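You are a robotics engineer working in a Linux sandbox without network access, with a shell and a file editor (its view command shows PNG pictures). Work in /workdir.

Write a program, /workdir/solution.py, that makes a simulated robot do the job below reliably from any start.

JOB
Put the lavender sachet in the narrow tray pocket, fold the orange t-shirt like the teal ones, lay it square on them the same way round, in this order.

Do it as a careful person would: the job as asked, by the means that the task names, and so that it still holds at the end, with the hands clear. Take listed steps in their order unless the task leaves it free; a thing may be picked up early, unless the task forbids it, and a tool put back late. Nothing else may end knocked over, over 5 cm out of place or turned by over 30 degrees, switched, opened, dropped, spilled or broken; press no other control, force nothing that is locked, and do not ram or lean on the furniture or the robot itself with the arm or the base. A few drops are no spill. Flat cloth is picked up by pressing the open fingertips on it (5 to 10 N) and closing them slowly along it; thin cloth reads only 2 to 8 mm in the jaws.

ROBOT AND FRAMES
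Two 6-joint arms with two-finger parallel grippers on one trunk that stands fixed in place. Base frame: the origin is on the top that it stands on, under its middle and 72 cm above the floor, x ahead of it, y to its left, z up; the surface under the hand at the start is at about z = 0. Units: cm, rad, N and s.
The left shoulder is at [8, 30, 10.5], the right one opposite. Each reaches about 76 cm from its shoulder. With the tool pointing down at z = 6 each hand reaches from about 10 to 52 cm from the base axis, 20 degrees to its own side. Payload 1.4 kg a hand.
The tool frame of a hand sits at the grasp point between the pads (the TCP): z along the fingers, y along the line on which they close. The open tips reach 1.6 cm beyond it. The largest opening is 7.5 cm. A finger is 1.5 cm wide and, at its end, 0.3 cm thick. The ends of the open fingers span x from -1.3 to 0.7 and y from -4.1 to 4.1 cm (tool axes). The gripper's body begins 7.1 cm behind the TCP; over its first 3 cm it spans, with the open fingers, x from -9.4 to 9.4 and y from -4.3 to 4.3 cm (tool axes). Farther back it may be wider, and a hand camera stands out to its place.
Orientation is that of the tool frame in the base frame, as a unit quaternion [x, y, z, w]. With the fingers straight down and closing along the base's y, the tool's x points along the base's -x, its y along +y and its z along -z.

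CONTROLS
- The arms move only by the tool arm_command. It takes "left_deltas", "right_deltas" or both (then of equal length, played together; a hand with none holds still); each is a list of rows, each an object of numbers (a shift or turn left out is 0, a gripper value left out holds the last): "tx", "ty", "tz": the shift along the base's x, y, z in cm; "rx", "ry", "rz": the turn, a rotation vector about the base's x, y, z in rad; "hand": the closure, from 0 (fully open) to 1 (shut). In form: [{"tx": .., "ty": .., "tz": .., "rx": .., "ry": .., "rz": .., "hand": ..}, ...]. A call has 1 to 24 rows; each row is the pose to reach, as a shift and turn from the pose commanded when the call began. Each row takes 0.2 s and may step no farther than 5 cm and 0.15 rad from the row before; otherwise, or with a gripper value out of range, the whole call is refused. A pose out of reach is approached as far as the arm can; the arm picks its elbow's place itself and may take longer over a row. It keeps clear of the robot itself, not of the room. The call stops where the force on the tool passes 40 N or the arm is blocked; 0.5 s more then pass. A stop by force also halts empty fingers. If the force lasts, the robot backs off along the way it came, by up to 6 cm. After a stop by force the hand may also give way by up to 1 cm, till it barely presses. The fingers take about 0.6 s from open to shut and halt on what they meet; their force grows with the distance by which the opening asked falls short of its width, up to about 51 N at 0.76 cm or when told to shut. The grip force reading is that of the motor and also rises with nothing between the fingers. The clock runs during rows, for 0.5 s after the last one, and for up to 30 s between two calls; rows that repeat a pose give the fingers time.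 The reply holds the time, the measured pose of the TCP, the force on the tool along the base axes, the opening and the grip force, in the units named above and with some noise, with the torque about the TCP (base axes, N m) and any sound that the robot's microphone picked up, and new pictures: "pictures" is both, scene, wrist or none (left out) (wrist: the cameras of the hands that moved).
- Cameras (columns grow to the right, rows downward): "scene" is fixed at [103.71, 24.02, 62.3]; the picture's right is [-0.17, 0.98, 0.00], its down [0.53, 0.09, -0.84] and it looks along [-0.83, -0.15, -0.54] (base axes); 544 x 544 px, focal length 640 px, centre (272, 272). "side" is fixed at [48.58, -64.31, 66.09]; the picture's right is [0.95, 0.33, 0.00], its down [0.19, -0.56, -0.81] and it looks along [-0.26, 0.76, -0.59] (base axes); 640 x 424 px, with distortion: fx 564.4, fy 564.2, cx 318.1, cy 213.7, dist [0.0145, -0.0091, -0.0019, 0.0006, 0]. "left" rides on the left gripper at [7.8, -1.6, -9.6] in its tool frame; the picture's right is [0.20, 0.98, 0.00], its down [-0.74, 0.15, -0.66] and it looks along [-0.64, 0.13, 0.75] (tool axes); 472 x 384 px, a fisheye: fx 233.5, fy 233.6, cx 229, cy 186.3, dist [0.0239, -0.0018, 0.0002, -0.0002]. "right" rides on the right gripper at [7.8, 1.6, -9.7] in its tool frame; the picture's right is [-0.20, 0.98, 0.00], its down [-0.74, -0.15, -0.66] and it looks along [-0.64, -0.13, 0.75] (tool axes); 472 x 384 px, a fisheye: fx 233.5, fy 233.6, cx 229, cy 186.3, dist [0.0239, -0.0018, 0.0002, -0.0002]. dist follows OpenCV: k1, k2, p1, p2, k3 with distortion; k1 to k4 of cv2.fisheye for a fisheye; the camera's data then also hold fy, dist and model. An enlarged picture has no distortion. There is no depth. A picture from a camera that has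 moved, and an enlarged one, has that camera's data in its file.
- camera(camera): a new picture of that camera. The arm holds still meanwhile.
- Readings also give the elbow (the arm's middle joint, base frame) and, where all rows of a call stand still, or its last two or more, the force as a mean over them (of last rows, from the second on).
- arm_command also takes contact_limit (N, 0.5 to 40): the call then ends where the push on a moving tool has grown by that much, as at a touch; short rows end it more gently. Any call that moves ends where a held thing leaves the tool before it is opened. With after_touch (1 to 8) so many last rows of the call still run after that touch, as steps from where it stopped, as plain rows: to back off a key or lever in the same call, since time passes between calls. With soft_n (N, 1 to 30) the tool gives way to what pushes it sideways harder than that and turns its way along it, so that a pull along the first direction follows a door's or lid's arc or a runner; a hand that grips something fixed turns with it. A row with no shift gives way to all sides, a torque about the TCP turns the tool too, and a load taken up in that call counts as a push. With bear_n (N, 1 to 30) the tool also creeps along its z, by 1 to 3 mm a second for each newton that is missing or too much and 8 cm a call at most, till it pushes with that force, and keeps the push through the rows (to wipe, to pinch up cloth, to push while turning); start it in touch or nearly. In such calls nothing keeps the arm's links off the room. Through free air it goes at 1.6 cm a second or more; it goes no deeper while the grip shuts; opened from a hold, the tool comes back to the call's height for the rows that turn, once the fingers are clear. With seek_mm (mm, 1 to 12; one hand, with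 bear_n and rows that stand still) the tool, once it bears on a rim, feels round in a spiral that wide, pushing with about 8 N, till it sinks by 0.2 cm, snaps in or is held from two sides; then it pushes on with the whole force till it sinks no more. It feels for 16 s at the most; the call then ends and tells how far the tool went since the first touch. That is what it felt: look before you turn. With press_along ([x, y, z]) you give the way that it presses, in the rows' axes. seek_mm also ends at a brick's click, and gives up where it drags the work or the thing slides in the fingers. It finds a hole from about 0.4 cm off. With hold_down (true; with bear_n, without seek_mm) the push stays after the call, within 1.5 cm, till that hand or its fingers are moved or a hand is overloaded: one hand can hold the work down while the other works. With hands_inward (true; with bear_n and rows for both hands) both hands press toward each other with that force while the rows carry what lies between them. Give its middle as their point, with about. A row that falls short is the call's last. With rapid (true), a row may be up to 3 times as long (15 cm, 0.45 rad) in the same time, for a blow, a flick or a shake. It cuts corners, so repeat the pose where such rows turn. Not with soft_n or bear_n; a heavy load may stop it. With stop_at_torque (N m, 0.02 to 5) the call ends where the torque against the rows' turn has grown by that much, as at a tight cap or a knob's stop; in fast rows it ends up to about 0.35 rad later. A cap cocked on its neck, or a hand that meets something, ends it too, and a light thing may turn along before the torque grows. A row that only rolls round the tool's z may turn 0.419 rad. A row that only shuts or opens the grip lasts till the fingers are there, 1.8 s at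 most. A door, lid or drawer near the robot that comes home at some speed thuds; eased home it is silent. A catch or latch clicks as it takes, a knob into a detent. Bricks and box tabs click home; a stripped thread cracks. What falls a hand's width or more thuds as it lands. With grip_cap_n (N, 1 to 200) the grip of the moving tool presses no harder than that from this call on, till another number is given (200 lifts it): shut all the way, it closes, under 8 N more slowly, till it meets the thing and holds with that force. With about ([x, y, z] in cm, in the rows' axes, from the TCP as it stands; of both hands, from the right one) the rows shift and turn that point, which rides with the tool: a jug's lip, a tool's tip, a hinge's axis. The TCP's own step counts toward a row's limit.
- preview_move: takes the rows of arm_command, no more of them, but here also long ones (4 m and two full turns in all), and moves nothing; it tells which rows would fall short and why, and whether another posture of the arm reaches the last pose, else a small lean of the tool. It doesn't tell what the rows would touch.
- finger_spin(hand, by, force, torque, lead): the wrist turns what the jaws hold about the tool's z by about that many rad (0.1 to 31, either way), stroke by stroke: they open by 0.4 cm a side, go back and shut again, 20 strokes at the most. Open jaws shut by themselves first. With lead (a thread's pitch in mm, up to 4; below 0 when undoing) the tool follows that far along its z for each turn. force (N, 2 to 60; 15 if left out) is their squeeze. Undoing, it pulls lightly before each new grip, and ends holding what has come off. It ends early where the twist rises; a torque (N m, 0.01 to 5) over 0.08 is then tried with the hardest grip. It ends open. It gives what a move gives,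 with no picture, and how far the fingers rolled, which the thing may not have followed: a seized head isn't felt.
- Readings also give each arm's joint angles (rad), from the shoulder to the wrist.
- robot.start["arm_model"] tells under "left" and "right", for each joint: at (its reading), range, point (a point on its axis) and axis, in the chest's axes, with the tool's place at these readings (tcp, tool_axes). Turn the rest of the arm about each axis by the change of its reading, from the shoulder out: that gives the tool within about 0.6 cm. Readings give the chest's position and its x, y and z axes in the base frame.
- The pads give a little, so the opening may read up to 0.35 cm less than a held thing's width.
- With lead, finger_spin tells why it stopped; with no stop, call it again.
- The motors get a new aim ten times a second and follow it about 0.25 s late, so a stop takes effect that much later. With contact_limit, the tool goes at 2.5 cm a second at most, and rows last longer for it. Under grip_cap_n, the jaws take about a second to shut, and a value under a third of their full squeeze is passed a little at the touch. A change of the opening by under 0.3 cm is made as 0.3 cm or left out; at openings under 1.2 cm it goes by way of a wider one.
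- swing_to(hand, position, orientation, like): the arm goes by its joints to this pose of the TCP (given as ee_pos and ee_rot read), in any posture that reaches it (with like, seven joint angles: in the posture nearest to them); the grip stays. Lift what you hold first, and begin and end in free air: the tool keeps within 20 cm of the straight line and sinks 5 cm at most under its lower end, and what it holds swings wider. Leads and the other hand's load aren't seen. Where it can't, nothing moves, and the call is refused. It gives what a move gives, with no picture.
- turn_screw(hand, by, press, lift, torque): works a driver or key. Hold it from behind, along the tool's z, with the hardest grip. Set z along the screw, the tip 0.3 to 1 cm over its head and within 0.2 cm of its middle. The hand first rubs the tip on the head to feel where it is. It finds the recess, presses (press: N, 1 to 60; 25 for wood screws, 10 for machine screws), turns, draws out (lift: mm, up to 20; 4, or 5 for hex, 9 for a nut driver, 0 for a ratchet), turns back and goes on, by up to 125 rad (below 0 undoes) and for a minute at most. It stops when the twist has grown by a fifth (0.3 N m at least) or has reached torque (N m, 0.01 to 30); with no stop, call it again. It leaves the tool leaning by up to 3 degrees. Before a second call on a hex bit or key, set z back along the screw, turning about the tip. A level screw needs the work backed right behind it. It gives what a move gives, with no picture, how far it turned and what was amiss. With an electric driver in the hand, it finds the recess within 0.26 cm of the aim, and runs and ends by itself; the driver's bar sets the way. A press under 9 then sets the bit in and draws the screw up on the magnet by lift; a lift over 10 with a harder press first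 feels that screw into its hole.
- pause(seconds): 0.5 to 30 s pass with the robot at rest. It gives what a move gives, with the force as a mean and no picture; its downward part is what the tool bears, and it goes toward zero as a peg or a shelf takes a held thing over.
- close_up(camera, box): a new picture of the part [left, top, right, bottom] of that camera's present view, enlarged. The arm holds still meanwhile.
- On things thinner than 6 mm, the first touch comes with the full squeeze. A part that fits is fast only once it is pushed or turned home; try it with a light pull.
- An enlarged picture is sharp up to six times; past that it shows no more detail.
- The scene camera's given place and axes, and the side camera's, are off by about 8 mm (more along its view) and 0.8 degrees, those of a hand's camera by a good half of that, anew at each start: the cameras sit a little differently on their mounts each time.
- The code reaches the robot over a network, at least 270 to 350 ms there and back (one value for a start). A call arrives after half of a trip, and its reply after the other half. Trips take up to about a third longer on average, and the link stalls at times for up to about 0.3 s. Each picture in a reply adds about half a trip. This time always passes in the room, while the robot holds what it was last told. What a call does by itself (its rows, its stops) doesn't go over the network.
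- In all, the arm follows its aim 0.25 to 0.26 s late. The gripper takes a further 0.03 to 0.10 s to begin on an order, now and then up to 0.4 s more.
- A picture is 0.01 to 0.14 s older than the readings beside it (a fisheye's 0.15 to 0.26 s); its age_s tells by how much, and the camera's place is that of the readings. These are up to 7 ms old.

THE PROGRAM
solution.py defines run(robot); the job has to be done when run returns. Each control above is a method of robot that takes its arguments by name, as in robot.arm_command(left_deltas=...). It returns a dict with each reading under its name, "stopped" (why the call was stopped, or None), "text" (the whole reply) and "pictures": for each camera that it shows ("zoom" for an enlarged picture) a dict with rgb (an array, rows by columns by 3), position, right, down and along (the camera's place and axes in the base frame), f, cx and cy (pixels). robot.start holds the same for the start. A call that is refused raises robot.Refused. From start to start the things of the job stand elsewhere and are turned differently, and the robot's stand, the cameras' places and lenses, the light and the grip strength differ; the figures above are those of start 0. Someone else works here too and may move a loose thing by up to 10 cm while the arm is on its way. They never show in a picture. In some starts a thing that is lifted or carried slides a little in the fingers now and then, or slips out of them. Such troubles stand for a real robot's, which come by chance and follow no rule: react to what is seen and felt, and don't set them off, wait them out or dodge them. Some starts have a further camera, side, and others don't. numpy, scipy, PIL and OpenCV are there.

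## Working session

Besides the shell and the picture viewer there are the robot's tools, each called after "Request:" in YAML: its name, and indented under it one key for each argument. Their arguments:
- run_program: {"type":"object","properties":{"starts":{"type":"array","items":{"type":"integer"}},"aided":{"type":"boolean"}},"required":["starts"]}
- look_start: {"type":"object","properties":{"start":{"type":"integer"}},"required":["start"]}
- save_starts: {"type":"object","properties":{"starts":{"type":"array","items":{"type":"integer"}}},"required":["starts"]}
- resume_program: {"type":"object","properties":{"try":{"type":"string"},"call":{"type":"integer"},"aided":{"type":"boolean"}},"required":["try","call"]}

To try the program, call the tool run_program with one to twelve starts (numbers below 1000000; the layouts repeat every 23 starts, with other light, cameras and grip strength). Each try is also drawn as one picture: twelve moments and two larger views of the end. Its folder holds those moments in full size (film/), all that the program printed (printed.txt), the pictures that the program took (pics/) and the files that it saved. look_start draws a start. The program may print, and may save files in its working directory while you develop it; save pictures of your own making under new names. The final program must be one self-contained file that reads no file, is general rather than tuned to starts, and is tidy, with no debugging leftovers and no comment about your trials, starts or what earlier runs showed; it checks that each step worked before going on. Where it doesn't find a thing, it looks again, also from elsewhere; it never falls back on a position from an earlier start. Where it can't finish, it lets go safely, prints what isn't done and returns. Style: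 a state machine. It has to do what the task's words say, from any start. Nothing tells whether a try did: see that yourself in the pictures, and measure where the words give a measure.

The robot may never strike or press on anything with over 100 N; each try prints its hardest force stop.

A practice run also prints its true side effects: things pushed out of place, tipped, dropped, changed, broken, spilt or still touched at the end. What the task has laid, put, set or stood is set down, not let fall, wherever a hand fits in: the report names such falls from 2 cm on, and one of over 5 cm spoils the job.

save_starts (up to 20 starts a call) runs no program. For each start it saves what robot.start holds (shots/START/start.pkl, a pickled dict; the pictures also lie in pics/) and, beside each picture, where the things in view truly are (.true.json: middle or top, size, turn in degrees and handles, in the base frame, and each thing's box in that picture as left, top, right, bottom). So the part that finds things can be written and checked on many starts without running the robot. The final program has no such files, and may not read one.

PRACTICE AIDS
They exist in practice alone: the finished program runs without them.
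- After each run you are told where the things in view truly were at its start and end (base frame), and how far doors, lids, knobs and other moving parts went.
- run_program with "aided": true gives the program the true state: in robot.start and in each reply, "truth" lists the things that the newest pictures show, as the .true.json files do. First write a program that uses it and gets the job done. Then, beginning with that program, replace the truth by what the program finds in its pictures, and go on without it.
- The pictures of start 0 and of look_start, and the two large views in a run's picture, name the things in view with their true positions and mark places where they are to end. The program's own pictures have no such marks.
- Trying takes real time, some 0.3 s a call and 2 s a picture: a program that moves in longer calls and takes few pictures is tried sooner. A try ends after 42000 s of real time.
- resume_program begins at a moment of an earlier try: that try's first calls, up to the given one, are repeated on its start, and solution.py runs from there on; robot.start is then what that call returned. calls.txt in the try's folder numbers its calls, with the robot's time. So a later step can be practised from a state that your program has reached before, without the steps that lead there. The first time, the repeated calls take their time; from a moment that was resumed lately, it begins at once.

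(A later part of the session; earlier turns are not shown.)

```bash
cd /workdir && cat src/a_kin.py src/b_arms.py
```

```text
"""Puts the sachet in the tray's pocket, then spreads, folds and stacks the t-shirt.

Lengths are in cm, angles in rad, and the position of a hand is that of its fingertips.
"""
import math
from collections import Counter, namedtuple

import cv2
import numpy as np
from scipy import ndimage
from scipy.spatial.transform import Rotation


class Trouble(Exception):
    """A step did not go as planned."""


class Slipped(Trouble):
    """What a hand held has left its fingers."""


# ---------------------------------------------------------------- geometry

HANDS = ('left', 'right')
SIDE = {'left': 1.0, 'right': -1.0}
OTHER = {'left': 'right', 'right': 'left'}
DOWN = np.diag([-1.0, 1.0, -1.0])
UP = np.array([0.0, 0.0, 1.0])


def wrap(a):
    return (a + math.pi) % (2 * math.pi) - math.pi


def norm(v):
    return np.linalg.norm(v, axis=-1)


def unit(v):
    return np.asarray(v, float) / (norm(v) + 1e-9)


def angle(v):
    return math.atan2(v[1], v[0])


def heading(a):
    return np.array([math.cos(a), math.sin(a)])


def left_of(v):
    return np.array([-v[1], v[0]])


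def at(xy, z):
    return np.array([xy[0], xy[1], z], float)


def turn(vector):
    return Rotation.from_rotvec(vector).as_matrix()


def turn_between(start, end):
    return Rotation.from_matrix(end @ start.T).as_rotvec()


def lean(R, toward, by):
    """R with the fingers swung toward a level direction."""
    return turn([by * toward[1], -by * toward[0], 0.0]) @ R


def tool(yaw):
    """Fingers straight down, the camera looking along `yaw` and the jaws closing across it."""
    return turn([0, 0, yaw]) @ DOWN


class Frame:
    """Level axes: s runs along `along`, t to its left."""

    def __init__(self, origin, along):
        self.origin, self.along = np.asarray(origin, float), unit(along)
        self.across = left_of(self.along)

    def point(self, s, t=0.0):
        return self.origin + s * self.along + t * self.across

    def s(self, xy):
        return (xy - self.origin) @ self.along

    def t(self, xy):
        return (xy - self.origin) @ self.across

    def covers(self, xy, size, margin=0.0):
        return (abs(self.s(xy)) < size[0] / 2 + margin) & (abs(self.t(xy)) < size[1] / 2 + margin)


# ---------------------------------------------------------------- reach and clearance

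BASE = {'left': np.array([6.0, 30.0]), 'right': np.array([6.0, -30.0])}
UPPER, FORE, BEND, WRIST, TOOL_Z, TOOL_X, TIP = 26.4, 25.22, 0.2402, 7.4, 18.23, 4.41, 1.6
Q_LOW = np.array([-2.4, -1.45, 0.3, -1.49, -1.45, -2.0])
Q_HIGH = np.array([2.4, 2.0, 2.8, 1.49, 1.45, 2.0])

# Spheres that cover the left arm: link, place in the link's axes, radius. The last two are its camera.
SPHERES = np.array([
    (0, 0, 0, -8.5, 4.6), (0, 2.5, 0, 0.6, 4.7), (0, 7.9, 0, -4.1, 1.9),
    (1, 0, 0, 3.1, 5.1), (1, 0.6, 0, 8.7, 3.7), (1, 0, 0, 15, 3.6), (1, 0, 0, 20, 3.4), (1, 0, 0, 26.4, 4.3),
    (2, -4, 0, 5, 3.3), (2, -3, 0, 10, 3.3), (2, -2, 0, 15, 2.8), (2, -1, 0, 20, 2.6),
    (2, 0, 3, 25.2, 3), (2, 0, -3, 25.2, 3),
    (3, -4, 0, 2.5, 2.8), (3, -4.7, 0, 7.4, 2.8), (3, -8.5, 0, 7.6, 3), (4, 0, 0, 0.5, 3), (4, 0, 0, 4.2, 2.8),
    (5, 0, 2.6, -1.4, 0.7), (5, 0, -2.6, -1.4, 0.7), (5, -2.4, 3, -4.6, 1.4), (5, -2.4, -3, -4.6, 1.4),
    (5, -7.6, 2.9, -9.8, 2.1), (5, -7.6, -2.9, -9.8, 2.1), (5, -1.2, 3.3, -9.4, 2), (5, -1.2, -3.3, -9.4, 2),
    (5, 3.7, -1.1, -14.3, 1.3), (5, 7.7, -1.7, -12, 1.8)])
LINK, RADIUS = SPHERES[:, 0].astype(int), SPHERES[:, 4]
WHOLE_ARM, SHOULDER, GRIPPER, GRIPPER_BODY = slice(None), slice(0, 6), slice(-10, None), slice(-6, None)


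def small_turns():
    """Rotations of growing size, finely spaced at first."""
    fine, coarse = (np.mgrid[-n:n + 1, -n:n + 1, -n:n + 1].reshape(3, -1).T * step for n, step in ((7, 0.035), (14, 0.11)))
    vectors = np.vstack([fine, coarse[norm(coarse) > 0.25]])
    return turn(vectors[np.argsort(norm(vectors), kind='stable')[:12000]])


NUDGES = small_turns()


def azimuth(hand, p):
    return angle(np.asarray(p[:2]) - BASE[hand])


def joints(hand, p, R):
    """Joint angles for fingertip poses of any leading shape; zero where the wrist is over the base."""
    wrist = p - TOOL_Z * R[..., 2] - TOOL_X * R[..., 0]
    offset, z = wrist[..., :2] - BASE[hand], R[..., 2]
    yaw, radius = np.arctan2(offset[..., 1], offset[..., 0]), norm(offset)
    c, s = np.cos(yaw), np.sin(yaw)
    side = np.arcsin(np.clip(c * z[..., 1] - s * z[..., 0], -1, 1))
    pitch = (np.arctan2(c * z[..., 0] + s * z[..., 1], z[..., 2]) + 1) % (2 * math.pi) - 1
    r, h = radius - WRIST * np.sin(pitch) - 2.0, wrist[..., 2] - WRIST * np.cos(pitch) - 10.5
    elbow = np.arccos(np.clip((r * r + h * h - UPPER ** 2 - FORE ** 2) / (2 * UPPER * FORE), -1, 1))
    shoulder = np.arctan2(r, h) - np.arctan2(FORE * np.sin(elbow), UPPER + FORE * np.cos(elbow))
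    unrolled = np.stack([np.cos(pitch) * c, np.cos(pitch) * s, -np.sin(pitch)], -1)
    roll = np.arctan2(-(unrolled * R[..., 1]).sum(-1), (unrolled * R[..., 0]).sum(-1))
    return np.stack([yaw, shoulder, elbow, pitch - shoulder - elbow - BEND, side, roll], -1) * (radius > 3.0)[..., None]


def spheres(hand, p, R):
    """Centres of the spheres that cover an arm."""
    q = joints(hand, p, R)
    c, s, o = np.cos(q[..., 0]), np.sin(q[..., 0]), np.zeros_like(q[..., 0])
    out, left, up = np.stack([c, s, o], -1), np.stack([-s, c, o], -1), np.stack([o, o, o + 1], -1)

    def pitched(a):
        cos, sin = np.cos(a)[..., None], np.sin(a)[..., None]
        return np.stack([cos * out - sin * up, left, sin * out + cos * up], -1)

    axes = [pitched(a) for a in (o, q[..., 1], q[..., 1:3].sum(-1), q[..., 1:4].sum(-1) + BEND)]
    axes += [np.stack([axes[3][..., 0], np.cross(R[..., 2], axes[3][..., 0]), R[..., 2]], -1), R + 0 * axes[0]]
    origins = [at(BASE[hand], 10.5) + 0 * out]
    for step in (2 * out, UPPER * axes[1][..., 2], FORE * axes[2][..., 2], WRIST * axes[3][..., 2]):
        origins.append(origins[-1] + step)
    origins.append(p + 0 * out)
    local = SPHERES[:, 1:4].copy()
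    local[-2:, 1] *= SIDE[hand]
    return np.stack(origins, -2)[..., LINK, :] + (np.stack(axes, -3)[..., LINK, :, :] @ local[..., None])[..., 0]


def gap(a, b, part_a=WHOLE_ARM, part_b=WHOLE_ARM):
    """Least distance between two sets of spheres."""
    a, b = a[..., part_a, :], b[..., part_b, :]
    squared = (a * a).sum(-1)[..., :, None] + (b * b).sum(-1)[..., None, :] - 2 * a @ np.swapaxes(b, -1, -2)
    return (np.sqrt(np.maximum(squared, 0)) - RADIUS[part_a, None] - RADIUS[part_b]).min((-1, -2))


def attitudes(inward, tilt=0.0, dip=0.0, turned=(-1, 1), firm=1.0):
    """Orientations that close about along `inward`, each with a cost.

    The hand leans across its jaws by about `tilt`, and along them by about `dip`, which lowers the outer finger.
    `turned` lists the sides (+1: left of `inward`) to which its camera may look.
    """
    swerves = [0, -0.12, 0.12, -0.25, 0.25, -0.45, 0.45, -0.7, 0.7, -1.0, 1.0]
    dips = dip + np.arange(-1.0, 0.7, 0.2) if dip else [0.0]
    swerve, side, t, d = (v.ravel() for v in np.meshgrid(swerves, turned, np.arange(-0.8, 0.81, 0.1), dips))
    yaw = angle(inward) + swerve + side * math.pi / 2
    R = Rotation.from_euler('ZXY', np.c_[yaw, -side * d, -t]).as_matrix() @ DOWN
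    cost = firm * abs(swerve) + 0.8 * abs(t - tilt) + 1.5 * np.maximum(-t, 0) * (dip == 0) + 1.5 * abs(d - dip)
    return R, cost


class Space:
    """Tells which hand poses are within reach and clear of the robot, the table and what stands on it."""

    def __init__(self):
        self.blocks = []

    def height(self, xy):
        z = np.zeros(xy.shape[:-1])
        for frame, size in self.blocks:
            z = np.maximum(z, size[2] * frame.covers(xy, size, 1.5))
        return z

    def allows(self, hand, p, R, margin=0.0, other=None):
        q = joints(hand, p, R)
        ok = ((q > Q_LOW + margin) & (q < Q_HIGH - margin)).all(-1)
        if ok.any():
            c = spheres(hand, np.broadcast_to(p, R.shape[:-1])[ok], R[ok])
            body, pole = c[:, GRIPPER_BODY], np.where(c[..., 2] - RADIUS < 10, 6.0, 3.5)
            clear = gap(c, c, GRIPPER, SHOULDER) > 1.3 + 15 * margin
            clear &= (norm(c[..., :2]) - RADIUS > pole).all(-1)
            clear &= (body[..., 2] - RADIUS[GRIPPER_BODY] > self.height(body[..., :2]) + 0.3).all(-1)
            if other is not None:
                clear &= gap(c, other[ok] if other.ndim == 3 else other) > 1.2 + 15 * margin
            ok[ok] = clear
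        return ok

    def fit(self, hand, p, R, margin=0.0, other=None):
        """An allowed orientation near R: leant outward if that helps, else turned any way."""
        leant = turn(np.arange(0, 2.2, 0.025)[:, None] * at(-left_of(heading(azimuth(hand, p))), 0)) @ R
        q = joints(hand, p, leant)
        R = leant[((q > Q_LOW + margin) & (q < Q_HIGH - margin))[:, 1:4].all(-1).argmax()]
        for nudges in np.split(NUDGES, [1, 100, 500, 1500, 3500, 7000]):
            ok = self.allows(hand, p, nudges @ R, margin, other)
            if ok.any():
                return nudges[ok.argmax()] @ R
        raise Trouble(f'the {hand} hand cannot reach {np.round(p, 1)}')

    def choose(self, wishes, other=None):
        """The cheapest orientations that suit one or both hands. wishes: hand -> (positions, orientations, costs)."""
        options = {}
        for hand, (positions, R, cost) in wishes.items():
            cost = cost + 0.05 * abs(joints(hand, positions[0], R)[:, 5])
            for p in positions:
                ok = self.allows(hand, p, R, 0.03, other)
                R, cost = R[ok], cost[ok]
                if not len(R):
                    raise Trouble(f'the {hand} hand cannot work at {np.round(p, 1)}')
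            order = np.argsort(cost)
            order = np.r_[order[:50], order[50::1 + len(order) // 60]]
            options[hand] = R[order], cost[order], spheres(hand, positions[0], R[order])
        if len(options) == 1:
            return {hand: R[0] for hand, (R, _, _) in options.items()}
        (R_left, cost_left, left), (R_right, cost_right, right) = options['left'], options['right']
        room = gap(left[:, None], right[None])
        total = np.where(room > 1.8, cost_left[:, None] + cost_right + 0.15 * np.maximum(3.5 - room, 0), np.inf)
        i, j = np.unravel_index(total.argmin(), total.shape)
        if np.isinf(total[i, j]):
            raise Trouble("the hands are in each other's way")
        return {'left': R_left[i], 'right': R_right[j]}


# ---------------------------------------------------------------- motion

# One hand's goal in a step: what is None stays as it is, and the step takes at least `rows` rows.
To = namedtuple('To', 'p R jaws rows', defaults=(None, None, None, 1))
WIDE_OPEN = 7.5


class Arms:
    """Moves the fingertips along straight lines, turning the hands where they must to stay clear."""

    def __init__(self, robot):
        self.robot, self.reading, self.space = robot, dict(robot.start), Space()
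        self.aim = {hand: self.pose(hand) for hand in HANDS}
        self.jaws = {hand: self.width(hand) for hand in HANDS}

    def pose(self, hand):
        R = Rotation.from_quat(self.reading[hand + '_ee_rot']).as_matrix()
        return np.array(self.reading[hand + '_ee_pos'], float) + TIP * R[:, 2], R

    def width(self, hand):
        return self.reading[hand + '_grip_width']

    def choose(self, wishes):
        resting = [spheres(hand, *self.aim[hand]) for hand in HANDS if hand not in wishes]
        return self.space.choose(wishes, *resting)

    def move(self, *steps, stride=4.7, look=None, **options):
        """Plays steps, each a dict of hand -> To; with `look`, it comes to rest and takes those pictures."""
        rows = self.plan(steps, stride)
        if look:
            rows = {hand: poses + poses[-1:] * 2 for hand, poses in rows.items()}
        count = max(map(len, rows.values()))
        for i in range(0, count, 24):
            if look and i + 24 >= count:
                options['pictures'] = look
            self.send({hand: poses[i:i + 24] for hand, poses in rows.items()}, options)

    def plan(self, steps, stride):
        hands = [hand for hand in HANDS if any(hand in step for step in steps)]
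        rows = {hand: [(*self.aim[hand], self.jaws[hand])] for hand in hands}
        for step in steps:
            start = {hand: To(*rows[hand][-1]) for hand in hands}
            goal = {hand: To(*(a if b is None else b for a, b in zip(start[hand], step.get(hand, To())))) for hand in hands}
            ends = {hand: (np.array([goal[hand].p], float), np.array([goal[hand].R])) for hand in hands}
            self.make_feasible(ends, 0.02)
            shift = {hand: ends[hand][0][0] - start[hand].p for hand in hands}
            spin = {hand: turn_between(start[hand].R, ends[hand][1][0]) for hand in hands}
            n = math.ceil(max(max(goal[hand].rows, norm(shift[hand]) / stride, norm(spin[hand]) / 0.14) for hand in hands))
            f = np.arange(1, n + 1)[:, None] / n
            line = {hand: (start[hand].p + f * shift[hand], turn(f * spin[hand]) @ start[hand].R) for hand in hands}
            self.make_feasible(line, 0.0)
            for hand in hands:
                rows[hand] += zip(*line[hand], start[hand].jaws + f[:, 0] * (goal[hand].jaws - start[hand].jaws))
        return self.subdivided(rows)

    def make_feasible(self, poses, margin):
        """Turns the hands in rows of poses as far as needed; the arm that reaches less far gives way."""
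        order = sorted(poses, key=lambda hand: -norm(poses[hand][0][-1, :2] - BASE[hand]))
        second = OTHER[order[0]]
        other = spheres(second, *poses.get(second, self.aim[second]))
        if second in poses:
            other[:, SHOULDER.stop - 1:, 2] = 1000.0
        for hand in order:
            ps, Rs = poses[hand]
            for i in np.nonzero(~self.space.allows(hand, ps, Rs, margin, other))[0]:
                Rs[i] = self.space.fit(hand, ps[i], Rs[i], margin, other[i] if other.ndim == 3 else other)
            other = spheres(hand, ps, Rs)

    @staticmethod
    def subdivided(rows):
        """Splits rows that turn farther than the robot accepts."""
        out = {hand: [] for hand in rows}
        for i in range(1, max(map(len, rows.values()))):
            spin = {hand: turn_between(poses[i - 1][1], poses[i][1]) for hand, poses in rows.items()}
            n = max(1, *(math.ceil(norm(v) / 0.148) for v in spin.values()))
            for hand, poses in rows.items():
                (p0, R0, jaws0), (p1, _, jaws1) = poses[i - 1:i + 1]
                for f in np.arange(1, n + 1) / n:
                    out[hand].append((p0 + f * (p1 - p0), turn(f * spin[hand]) @ R0, jaws0 + f * (jaws1 - jaws0)))
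        return out

    def send(self, rows, options):
        deltas = {}
        for hand, poses in rows.items():
            p0, R0 = self.aim[hand]
            values = [(*(p - p0 - TIP * (R - R0)[:, 2]), *turn_between(R0, R), np.clip(1 - jaws / WIDE_OPEN, 0, 1))
                      for p, R, jaws in poses]
            deltas[hand + '_deltas'] = [dict(zip(('tx', 'ty', 'tz', 'rx', 'ry', 'rz', 'hand'), map(float, v))) for v in values]
        try:
            reply = self.robot.arm_command(**deltas, **options)
            fault = reply['stopped'] or ('a hand fell short' if 'out of reach' in reply['text'] else None)
        except self.robot.Refused as refusal:
            reply, fault = self.robot.pause(seconds=0.5), str(refusal)
        self.reading.update(reply)
        for hand, poses in rows.items():
            if fault:
                self.aim[hand] = self.pose(hand)
                self.jaws[hand] = self.width(hand) if self.width(hand) > 1.2 and self.jaws[hand] > 0 else 0.0
            else:
                self.aim[hand], self.jaws[hand] = poses[-1][:2], poses[-1][2]
        if fault:
            raise (Slipped if 'left the tool' in fault else Trouble)(fault)
```

```bash
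cd /workdir && cat src/c_see.py; cat dev/trace.py dev/v014.py build.sh
```

```text
# ---------------------------------------------------------------- vision

SCALE = 5
CORNER = np.array([0.0, -60.0])
GRID = CORNER + np.moveaxis(np.mgrid[:76 * SCALE, :124 * SCALE], 0, -1) / SCALE


def project(picture, points):
    """Pixels of base-frame points."""
    d = (points - picture['position']).astype(np.float32)
    x, y, z = (d @ np.float32(picture[axis]) for axis in ('right', 'down', 'along'))
    if picture.get('model') == 'fisheye':
        r, k = np.hypot(x, y), picture['dist']
        t = np.arctan2(r, z)
        scale = t * (1 + k[0] * t ** 2 + k[1] * t ** 4) / np.maximum(r, 1e-6)
    else:
        scale = 1 / np.maximum(z, 1e-3)
    return np.stack([picture['cx'] + picture['f'] * scale * x, picture['cy'] + picture['f'] * scale * y], -1).astype(np.float32)


def disc(radius):
    return cv2.getStructuringElement(cv2.MORPH_ELLIPSE, (2 * radius + 1,) * 2)


def opened(mask, radius):
    return cv2.morphologyEx(mask.astype(np.uint8), cv2.MORPH_OPEN, disc(radius)) > 0


def closed(mask, radius):
    return cv2.morphologyEx(mask.astype(np.uint8), cv2.MORPH_CLOSE, disc(radius)) > 0


def grown(mask, radius):
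    return cv2.dilate(mask.astype(np.uint8), disc(radius)) > 0


def largest(mask):
    count, labels, stats, _ = cv2.connectedComponentsWithStats(mask.astype(np.uint8))
    return labels == 1 + stats[1:, cv2.CC_STAT_AREA].argmax() if count > 1 else np.zeros(mask.shape, bool)


def area(mask):
    return mask.sum() / SCALE ** 2


def mount_error(picture, p, R, opening):
    """How far a hand's camera sits from its reading, in tool axes, judged by the fingertips. None if they don't show."""
    depth, across = np.mgrid[-30:31, -20:21] * 0.05
    width, weight = 0.14 + 0.27 * np.maximum(depth, 0), 1 / (0.6 + abs(depth))
    finger = weight * ((depth > 0) & (abs(across) < width - 0.05))
    around = weight * ((depth > -0.45) & (abs(across) < width + 0.4) & ((depth < -0.05) | (abs(across) > width + 0.05)))
    wedge = np.float32(around / around.sum() - finger / finger.sum())
    brightness = np.log(np.float32(picture['rgb'][..., 0]) + 25)
    camera = R.T @ (picture['position'] - p)
    z, y = np.mgrid[3.6:-4:-0.05, -3:3:0.05]
    normal, offset, inner = 0.02 * np.eye(3), np.zeros(3), np.s_[:-35, 22:-22]
    for side in (-1, 1):
        tip = np.array([0.3, side * (opening / 2 + 0.2), 0.0])
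        plane = tip + np.stack([0 * z, y, z], -1)
        patch = cv2.remap(brightness, project(picture, p + plane @ R.T), None, cv2.INTER_LINEAR)
        score = cv2.filter2D(patch, -1, wedge)[inner]
        best = np.unravel_index(score.argmax(), score.shape)
        if score[best] < 0.25:
            return None
        ray = unit(plane[inner][best] - camera)
        across_ray = np.eye(3) - np.outer(ray, ray)
        normal, offset = normal + across_ray, offset + across_ray @ (tip - camera)
    error = np.linalg.solve(normal, offset)
    return error if norm(error) < 2.5 else None


class View:
    """A picture redrawn from above on the level plane at height z. A hand's view is truest under its fingertips."""

    def __init__(self, picture, z, fingertips=None):
        self.camera, self.z = picture['position'], z
        pixels = project(picture, np.dstack([GRID, np.full(GRID.shape[:2], z)]))
        self.seen = ((pixels > 1) & (pixels < np.array(picture['rgb'].shape[1::-1]) - 2)).all(-1)
        self.distance = np.full(GRID.shape[:2], 15.0)
        if fingertips is not None:
            self.distance = norm(GRID - fingertips[:2])
            self.seen &= (self.distance < 30) & (norm(pixels - [picture['cx'], picture['cy']]) < 1.05 * picture['f'])
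        smooth = cv2.GaussianBlur(np.float32(picture['rgb']) / 255, (0, 0), 0.7)
        self.rgb = cv2.remap(smooth, pixels, None, cv2.INTER_LINEAR)
        self.light, self.red, self.yellow = np.moveaxis(cv2.cvtColor(self.rgb, cv2.COLOR_RGB2Lab), -1, 0)
        self.warm = self.seen & (self.yellow > 6) & (self.light > 20) & (self.red > -10)

    def patch(self, colour, least_area):
        """The largest patch in which `colour` is positive, or None."""
        mask = largest(closed(opened(self.seen & (colour > 0), 1), 5))
        return ndimage.binary_fill_holes(mask) if area(mask) > least_area else None

    def sachet(self):
        """Frame along the lavender sachet, or None."""
        wood = np.median(self.yellow[self.warm]) if self.warm.any() else 20.0
        purple = np.minimum(self.red - 5, 0.5 * self.red - self.yellow - 12)
        core = self.patch(purple, 5)
        if core is None:
            return None
        cool = np.minimum(0.3 * (wood - 20), 3) + 0.3 * self.red - self.yellow
        mask = self.patch(np.where(grown(core, 12), np.minimum(cool, self.red - 2), -1), 12)
        if mask is None or area(mask) > 60:
            return None
        centre, (a, b), degrees = cv2.minAreaRect(np.float32(GRID[opened(mask, 2)]))
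        return Frame(centre, heading(math.radians(degrees + 90 * (a < b))))

    def pile(self):
        """Frame at the middle of the teal pile's far edge, pointing away from the robot, or None."""
        mask = self.patch(-self.red - 0.2 * self.yellow - 7, 80)
        if mask is None:
            return None
        points = GRID[mask]
        cut = grown(~self.seen, 2)[mask]
        frame = Frame(points.mean(0), [1, 0])
        for _ in range(3):
            s, t = frame.s(points), frame.t(points)
            far = np.median([s[abs(t - lane) < 0.3].max(initial=-99) for lane in np.arange(-4, 4.1, 0.5)])
            rows = [(row - far, abs(s - row) < 0.25) for row in far - np.arange(3.5, 20.0, 0.5)]
            middles = [(row, (t[on].max() + t[on].min()) / 2) for row, on in rows
                       if on.any() and not cut[on].any() and np.ptp(t[on]) > 14]
            if len(middles) < 8:
                return None
            slope, offset = np.polyfit(*np.transpose(middles), 1)
            frame = Frame(frame.point(far, offset), frame.along + slope * frame.across)
        return frame

    def table_edge(self, y):
        """The x at which the table top ends around this y, or else the farthest x in sight."""
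        strip = abs(GRID[0, :, 1] - y) < 14
        light, seen = np.log(self.light[:, strip] + 5), self.seen[:, strip]
        for row in range(47 * SCALE, len(GRID) - SCALE):
            columns = seen[row + SCALE]
            if columns.sum() < 3 * SCALE:
                break
            before, after = np.median(light[row - 6:row, columns], 0), light[row + 1:row + SCALE, columns].max(0)
            if np.median(before - after) > 0.1:
                break
        return GRID[row, 0, 0]

    def shirt(self, table):
        """Mask of the orange shirt, or None if it can't be told from the wood. `table` masks the open table."""
        if area(self.warm & table) < 60:
            return None
        bright = np.percentile(self.light[self.warm & table], 70)
        clipped = np.clip(2 * np.mean(self.rgb[self.warm & table, 0] > 0.99) - 0.7, 0, 1)
        tone = cv2.GaussianBlur((1 - 0.8 * clipped) * self.red + (0.15 + 0.65 * clipped) * self.yellow, (0, 0), 0.8)
        values = tone[self.warm & table & (self.light > 0.65 * bright)]
        wood, orange = np.percentile(values, [8, 98])
        for _ in range(6):
            limit = wood + max(0.42 * (orange - wood), 5.5)
            if area(values > limit) < 8:
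                return None
            wood, orange = np.median(values[values <= limit]), np.median(values[values > limit])
        limit += 0.22 * clipped * (orange - wood)
        sure = opened(self.warm & (self.light > np.where(table, 0.25, 0.72) * bright) & (tone > limit), 1)
        sure &= largest(grown(sure & table, 6)) | ~table
        # Glare gives cloth and wood the same colour; there the cloth's shadow line decides.
        glare = self.rgb[..., 0] > 0.955 * np.percentile(self.rgb[..., 0][self.warm], 99.8)
        doubtful = grown(sure, 2) | (self.warm & grown(glare, 2) & grown(sure, 18))
        markers = np.where(sure, 2, np.where(doubtful, 0, 1)).astype(np.int32)
        cv2.watershed((self.rgb * 255).astype(np.uint8), markers)
        return ndimage.binary_fill_holes(largest(opened(closed(markers == 2, 2), 2)))


class Outline:
    """The shirt's outline, pieced together from the views taken since it was last touched."""

    def __init__(self):
        self.cloth, self.distance = np.zeros(GRID.shape[:2], bool), np.full(GRID.shape[:2], np.inf)

    def add(self, view, table):
        cloth = view.shirt(table)
        if cloth is None:
            return
        known = cloth | (view.seen & ~grown(table & opened(~view.warm, 2), 2))
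        better = known & (view.distance <= self.distance)
        self.cloth[better], self.distance[better] = cloth[better], view.distance[better]

    def rim(self, wanted):
        """The best seen of the outline's points for which `wanted` holds."""
        bare = ~self.cloth & np.isfinite(self.distance)
        rim = largest(opened(self.cloth, 2)) & grown(opened(bare, 2), 2)
        points, distance = GRID[rim], self.distance[rim]
        keep = wanted(points)
        return points[keep & (distance < distance[keep].min() + 9)] if keep.any() else points[keep]

    def corner(self, outward, near, radius):
        """The point within `radius` of `near` that lies farthest outward, or None."""
        points = self.rim(lambda p: norm(p - near) < radius)
        if len(points) < 10:
            return None
        reach = points @ outward
        return points[reach > reach.max() - 0.25].mean(0)

    def edge(self, near, outward, reach=5.0, half=1.5):
        """Where the line through `near` leaves the cloth in the direction `outward`, or None."""
        frame = Frame(near, outward)
        points = self.rim(lambda p: frame.covers(p, (2 * reach, 2 * half)))
        lane = np.floor(frame.t(points) * 2.5)
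        outermost = [frame.s(points[lane == i]).max() for i in np.unique(lane)]
        return frame.point(np.median(outermost)) if len(outermost) >= 2.5 * half else None

    def middle(self, near=None, radius=4.0):
        """The middle of the cloth, or of its part around `near`."""
        points = GRID[largest(self.cloth)]
        if near is not None:
            points = points[norm(points - near) < radius]
        return points.mean(0) if len(points) else None


class Eyes:
    """Gives views from the newest pictures, with the cameras' places corrected by what has been seen."""

    def __init__(self, arms):
        self.arms, self.mount_errors, self.sightings = arms, {hand: [] for hand in HANDS}, []
        for hand in HANDS:
            self.hand_picture(hand)

    def picture(self, camera):
        picture = dict(self.arms.reading['pictures'][camera])
        for key in ('position', 'right', 'down', 'along'):
            picture[key] = np.array(picture[key], float)
        return picture

    def hand_picture(self, hand):
        picture, (p, R), errors = self.picture(hand), self.arms.pose(hand), self.mount_errors[hand]
        if self.arms.jaws[hand] > 2:
            error = mount_error(picture, p, R, self.arms.width(hand))
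            if error is not None:
                errors.append(error)
        if errors:
            picture['position'] += R @ np.median(errors, 0)
        return picture

    def hand(self, hand, z):
        return View(self.hand_picture(hand), z, self.arms.pose(hand)[0])

    def scene_turn(self, position):
        """The small turn of the scene camera that best explains where the hands found what it showed."""
        seen, found = ([unit(pair[k] - position) for pair in self.sightings] + list(0.15 * np.eye(3)) for k in (0, 1))
        return Rotation.align_vectors(found, seen)[0].as_matrix()

    def scene_picture(self):
        picture = self.picture('scene')
        self.scene_position = picture['position']
        correction = self.scene_turn(self.scene_position)
        for axis in ('right', 'down', 'along'):
            picture[axis] = correction @ picture[axis]
        return picture

    def scene(self, z):
        return View(self.scene_picture(), z)

    def calibrate(self, *pairs):
        """Takes pairs of a point as the scene camera showed it and as a hand's camera found it."""
        position = self.scene_position
        undo = self.scene_turn(position).T
        self.sightings += [(position + undo @ (seen - position), found) for seen, found in pairs if norm(seen - found) < 5]


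# ================= dev trace (not part of the final program)
import json, os, time, traceback
_log = None
def log(*a):
    global _log
    if _log is None: _log = open('log.txt', 'w')
    print(*a, file=_log, flush=True)
def start_no(): return int(os.getcwd().split('start')[-1].split('_')[0])
r1 = lambda v: np.round(np.asarray(v, float), 1).tolist()
class Stop(Exception): pass
LIMIT = 260
DEV = {'truth': [], 'calls': 0}
def true(name, top=False):
    c = [t for t in DEV['truth'] if name in t['name']]
    return max(c, key=lambda t: t.get('centre', [0, 0, 0])[2]) if c else None

_send = Arms.send
def send(self, rows, options):
    t = time.time(); n = max(map(len, rows.values()))
    g = gap(*(spheres(h, *(tuple(np.array([r[k] for r in rows[h]]) for k in (0, 1)) if h in rows else self.aim[h])) for h in HANDS)).min()
    try: _send(self, rows, options)
    except Trouble as e:
        log('  FAULT', e, '|', self.reading['text'][:300].replace('\n', ' ')); raise
    finally:
        r = self.reading
        if r.get('truth'): DEV['truth'] = r['truth']
        log(f"[{r['time_s']:.1f} real {time.time() - t:.0f}] n{n} gap{g:.1f}", *(f"{h[0]} cmd{r1(rows[h][-1][0])} at{r1(self.pose(h)[0])} Fz{r[h + '_force'][2]} w{self.width(h)}" for h in rows), '/'.join(r.get('pictures') or ()) if options.get('pictures') else '')
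    if r['time_s'] > LIMIT: raise Stop
Arms.send = send

def zoom(job, tag):
    s = true('orange'); p = job.arms.reading['pictures'].get('scene')
    if s is None or p is None: return
    log('TRUTH', tag, job.arms.reading['time_s'], json.dumps(s))
    u = project(job.eyes.picture('scene'), np.array(s['corners'] + s['own_corners']))
    lo, hi = np.clip(u.min(0) - 35, 0, 500), np.clip(u.max(0) + 35, 40, 543)
    job.arms.robot.close_up(camera='scene', box=[int(v) for v in (*lo, *hi)])

_move = Arms.move
def move(self, *steps, **k):
    _move(self, *steps, **k)
    if k.get('look') == 'scene' and DEV['job'].table is not None and DEV.get('touched'):
        DEV['touched'] = False; zoom(DEV['job'], DEV['state'])
Arms.move = move

_carry = Handling.carry
def carry(self, *steps, **k):
    DEV['touched'] = True; _carry(self, *steps, **k)
Handling.carry = carry

_close = Handling.look_closely
def look_closely(self, hand, grip, z=0.2):
    seen = grip.point; _close(self, hand, grip, z); s = true('orange'); R = self.arms.aim[hand][1]; err = ''
    if grip.corner and s:
        oc = np.array(s['own_corners'])[:, :2]; i = norm(oc - grip.point).argmin(); err = f'corner{i} scene_err {r1(seen - oc[i])} wrist_err {r1(grip.point - oc[i])}'
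    log('  GRIP', hand, r1(grip.point), 'moved', r1(grip.point - seen), err, 'yaw', round(math.degrees(angle(-R[:, 0]))), 'z', np.round(R[:, 2], 2).tolist())
Handling.look_closely = look_closely

_pile = Job.set_pile
def set_pile(self, pile):
    _pile(self, pile); t = true('teal'); po = true('pocket')
    if t and po:
        f = Frame(t['centre'][:2], heading(math.radians(t['yaw'] - 90))); c = pile.point(-PILE[0] / 2)
        log('  PILE err s', r1(f.s(c)), 't', r1(f.t(c)), 'yaw', r1(math.degrees(wrap(angle(pile.along) - angle(f.along)))), 'pocket', r1(f.s(self.pocket.origin) - f.s(np.array(po['top'][:2]))))
Job.set_pile = set_pile

_measure = Job.measure
def measure(self, outline):
    c = _measure(self, outline); s = true('orange')
    log('  MEASURE hem', r1(self.shirt.origin), 'dir', r1(math.degrees(angle(self.shirt.along))), 'len', r1(self.length), 'width', r1(norm(c['left'] - c['right'])), 'area', round(area(outline.cloth)),
        'neck s,t', s and r1([self.shirt.s(np.array(s['neck'][:2])), self.shirt.t(np.array(s['neck'][:2]))]))
    return c
Job.measure = measure

_over = Job.overhang
def overhang(self, outline, hand, stations):
    v = _over(self, outline, hand, stations); log('  overhang', hand, stations, v and r1(v)); return v
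Job.overhang = overhang

def traced(name):
    f = getattr(Job, name)
    def g(self):
        DEV['state'] = name; log('STATE', name)
        try: return f(self)
        except Trouble as e: log('TROUBLE', name, e); DEV['touched'] = True; raise
    g.__name__ = name; setattr(Job, name, g)

def verdict():
    s, t, sa, po = true('orange'), true('teal'), true('sachet'), true('pocket')
    if not (s and t): return
    f = Frame(t['centre'][:2], heading(math.radians(t['yaw'] - 90))); q = np.array(s['corners'] + s['own_corners'] + [s['neck']])
    log('END', json.dumps(DEV['truth']))
    log('VERDICT s', r1(f.s(q[:4, :2])), 't', r1(f.t(q[:4, :2])), 'top', s['top_z'], 'neck', r1([f.s(q[8, :2]), f.t(q[8, :2]), q[8, 2]]), 'own', [r1([f.s(p[:2]), f.t(p[:2]), p[2]]) for p in q[4:8]])

def variants(job, n): pass

def run(robot):
    DEV['truth'] = robot.start.get('truth', [])
    try:
        job = DEV['job'] = Job(robot); variants(job, start_no())
        for name in ('survey', 'stow_sachet', 'check_sachet', 'take_first_sleeve', 'spread_by_sleeves', 'spread_by_hem', 'check_flat', 'fold_sides', 'fold_in_half', 'stack', 'check_stack'):
            if getattr(Job, name).__qualname__.startswith('Job') or name in DEV.get('retrace', ()): traced(name)
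        job.run()
    except Stop: log('STOP'); print('time limit')
    except Exception as e: log('CRASH', traceback.format_exc()); print('crash', str(e)[:80])
    verdict()

ORDER = [0, 1, 2, 3, 4, 5, 8, 10, 12, 14, 20, 15]
def variants(job, n):
    v = ORDER.index(n) if n in ORDER else n
    job.TWO_HANDED = v % 4 != 3
    job.DIP, job.SLIDE = ((0.75, 2.8), (0.95, 3.5), (0.42, 1.8))[v % 3]
    log('VARIANT two', job.TWO_HANDED, 'dip', job.DIP, 'slide', job.SLIDE)
#!/bin/bash
# build.sh [extra dev files]: no arguments = the final program
cd /workdir && cat src/a_kin.py src/b_arms.py src/c_see.py src/d_job.py "$@" > solution.py
```

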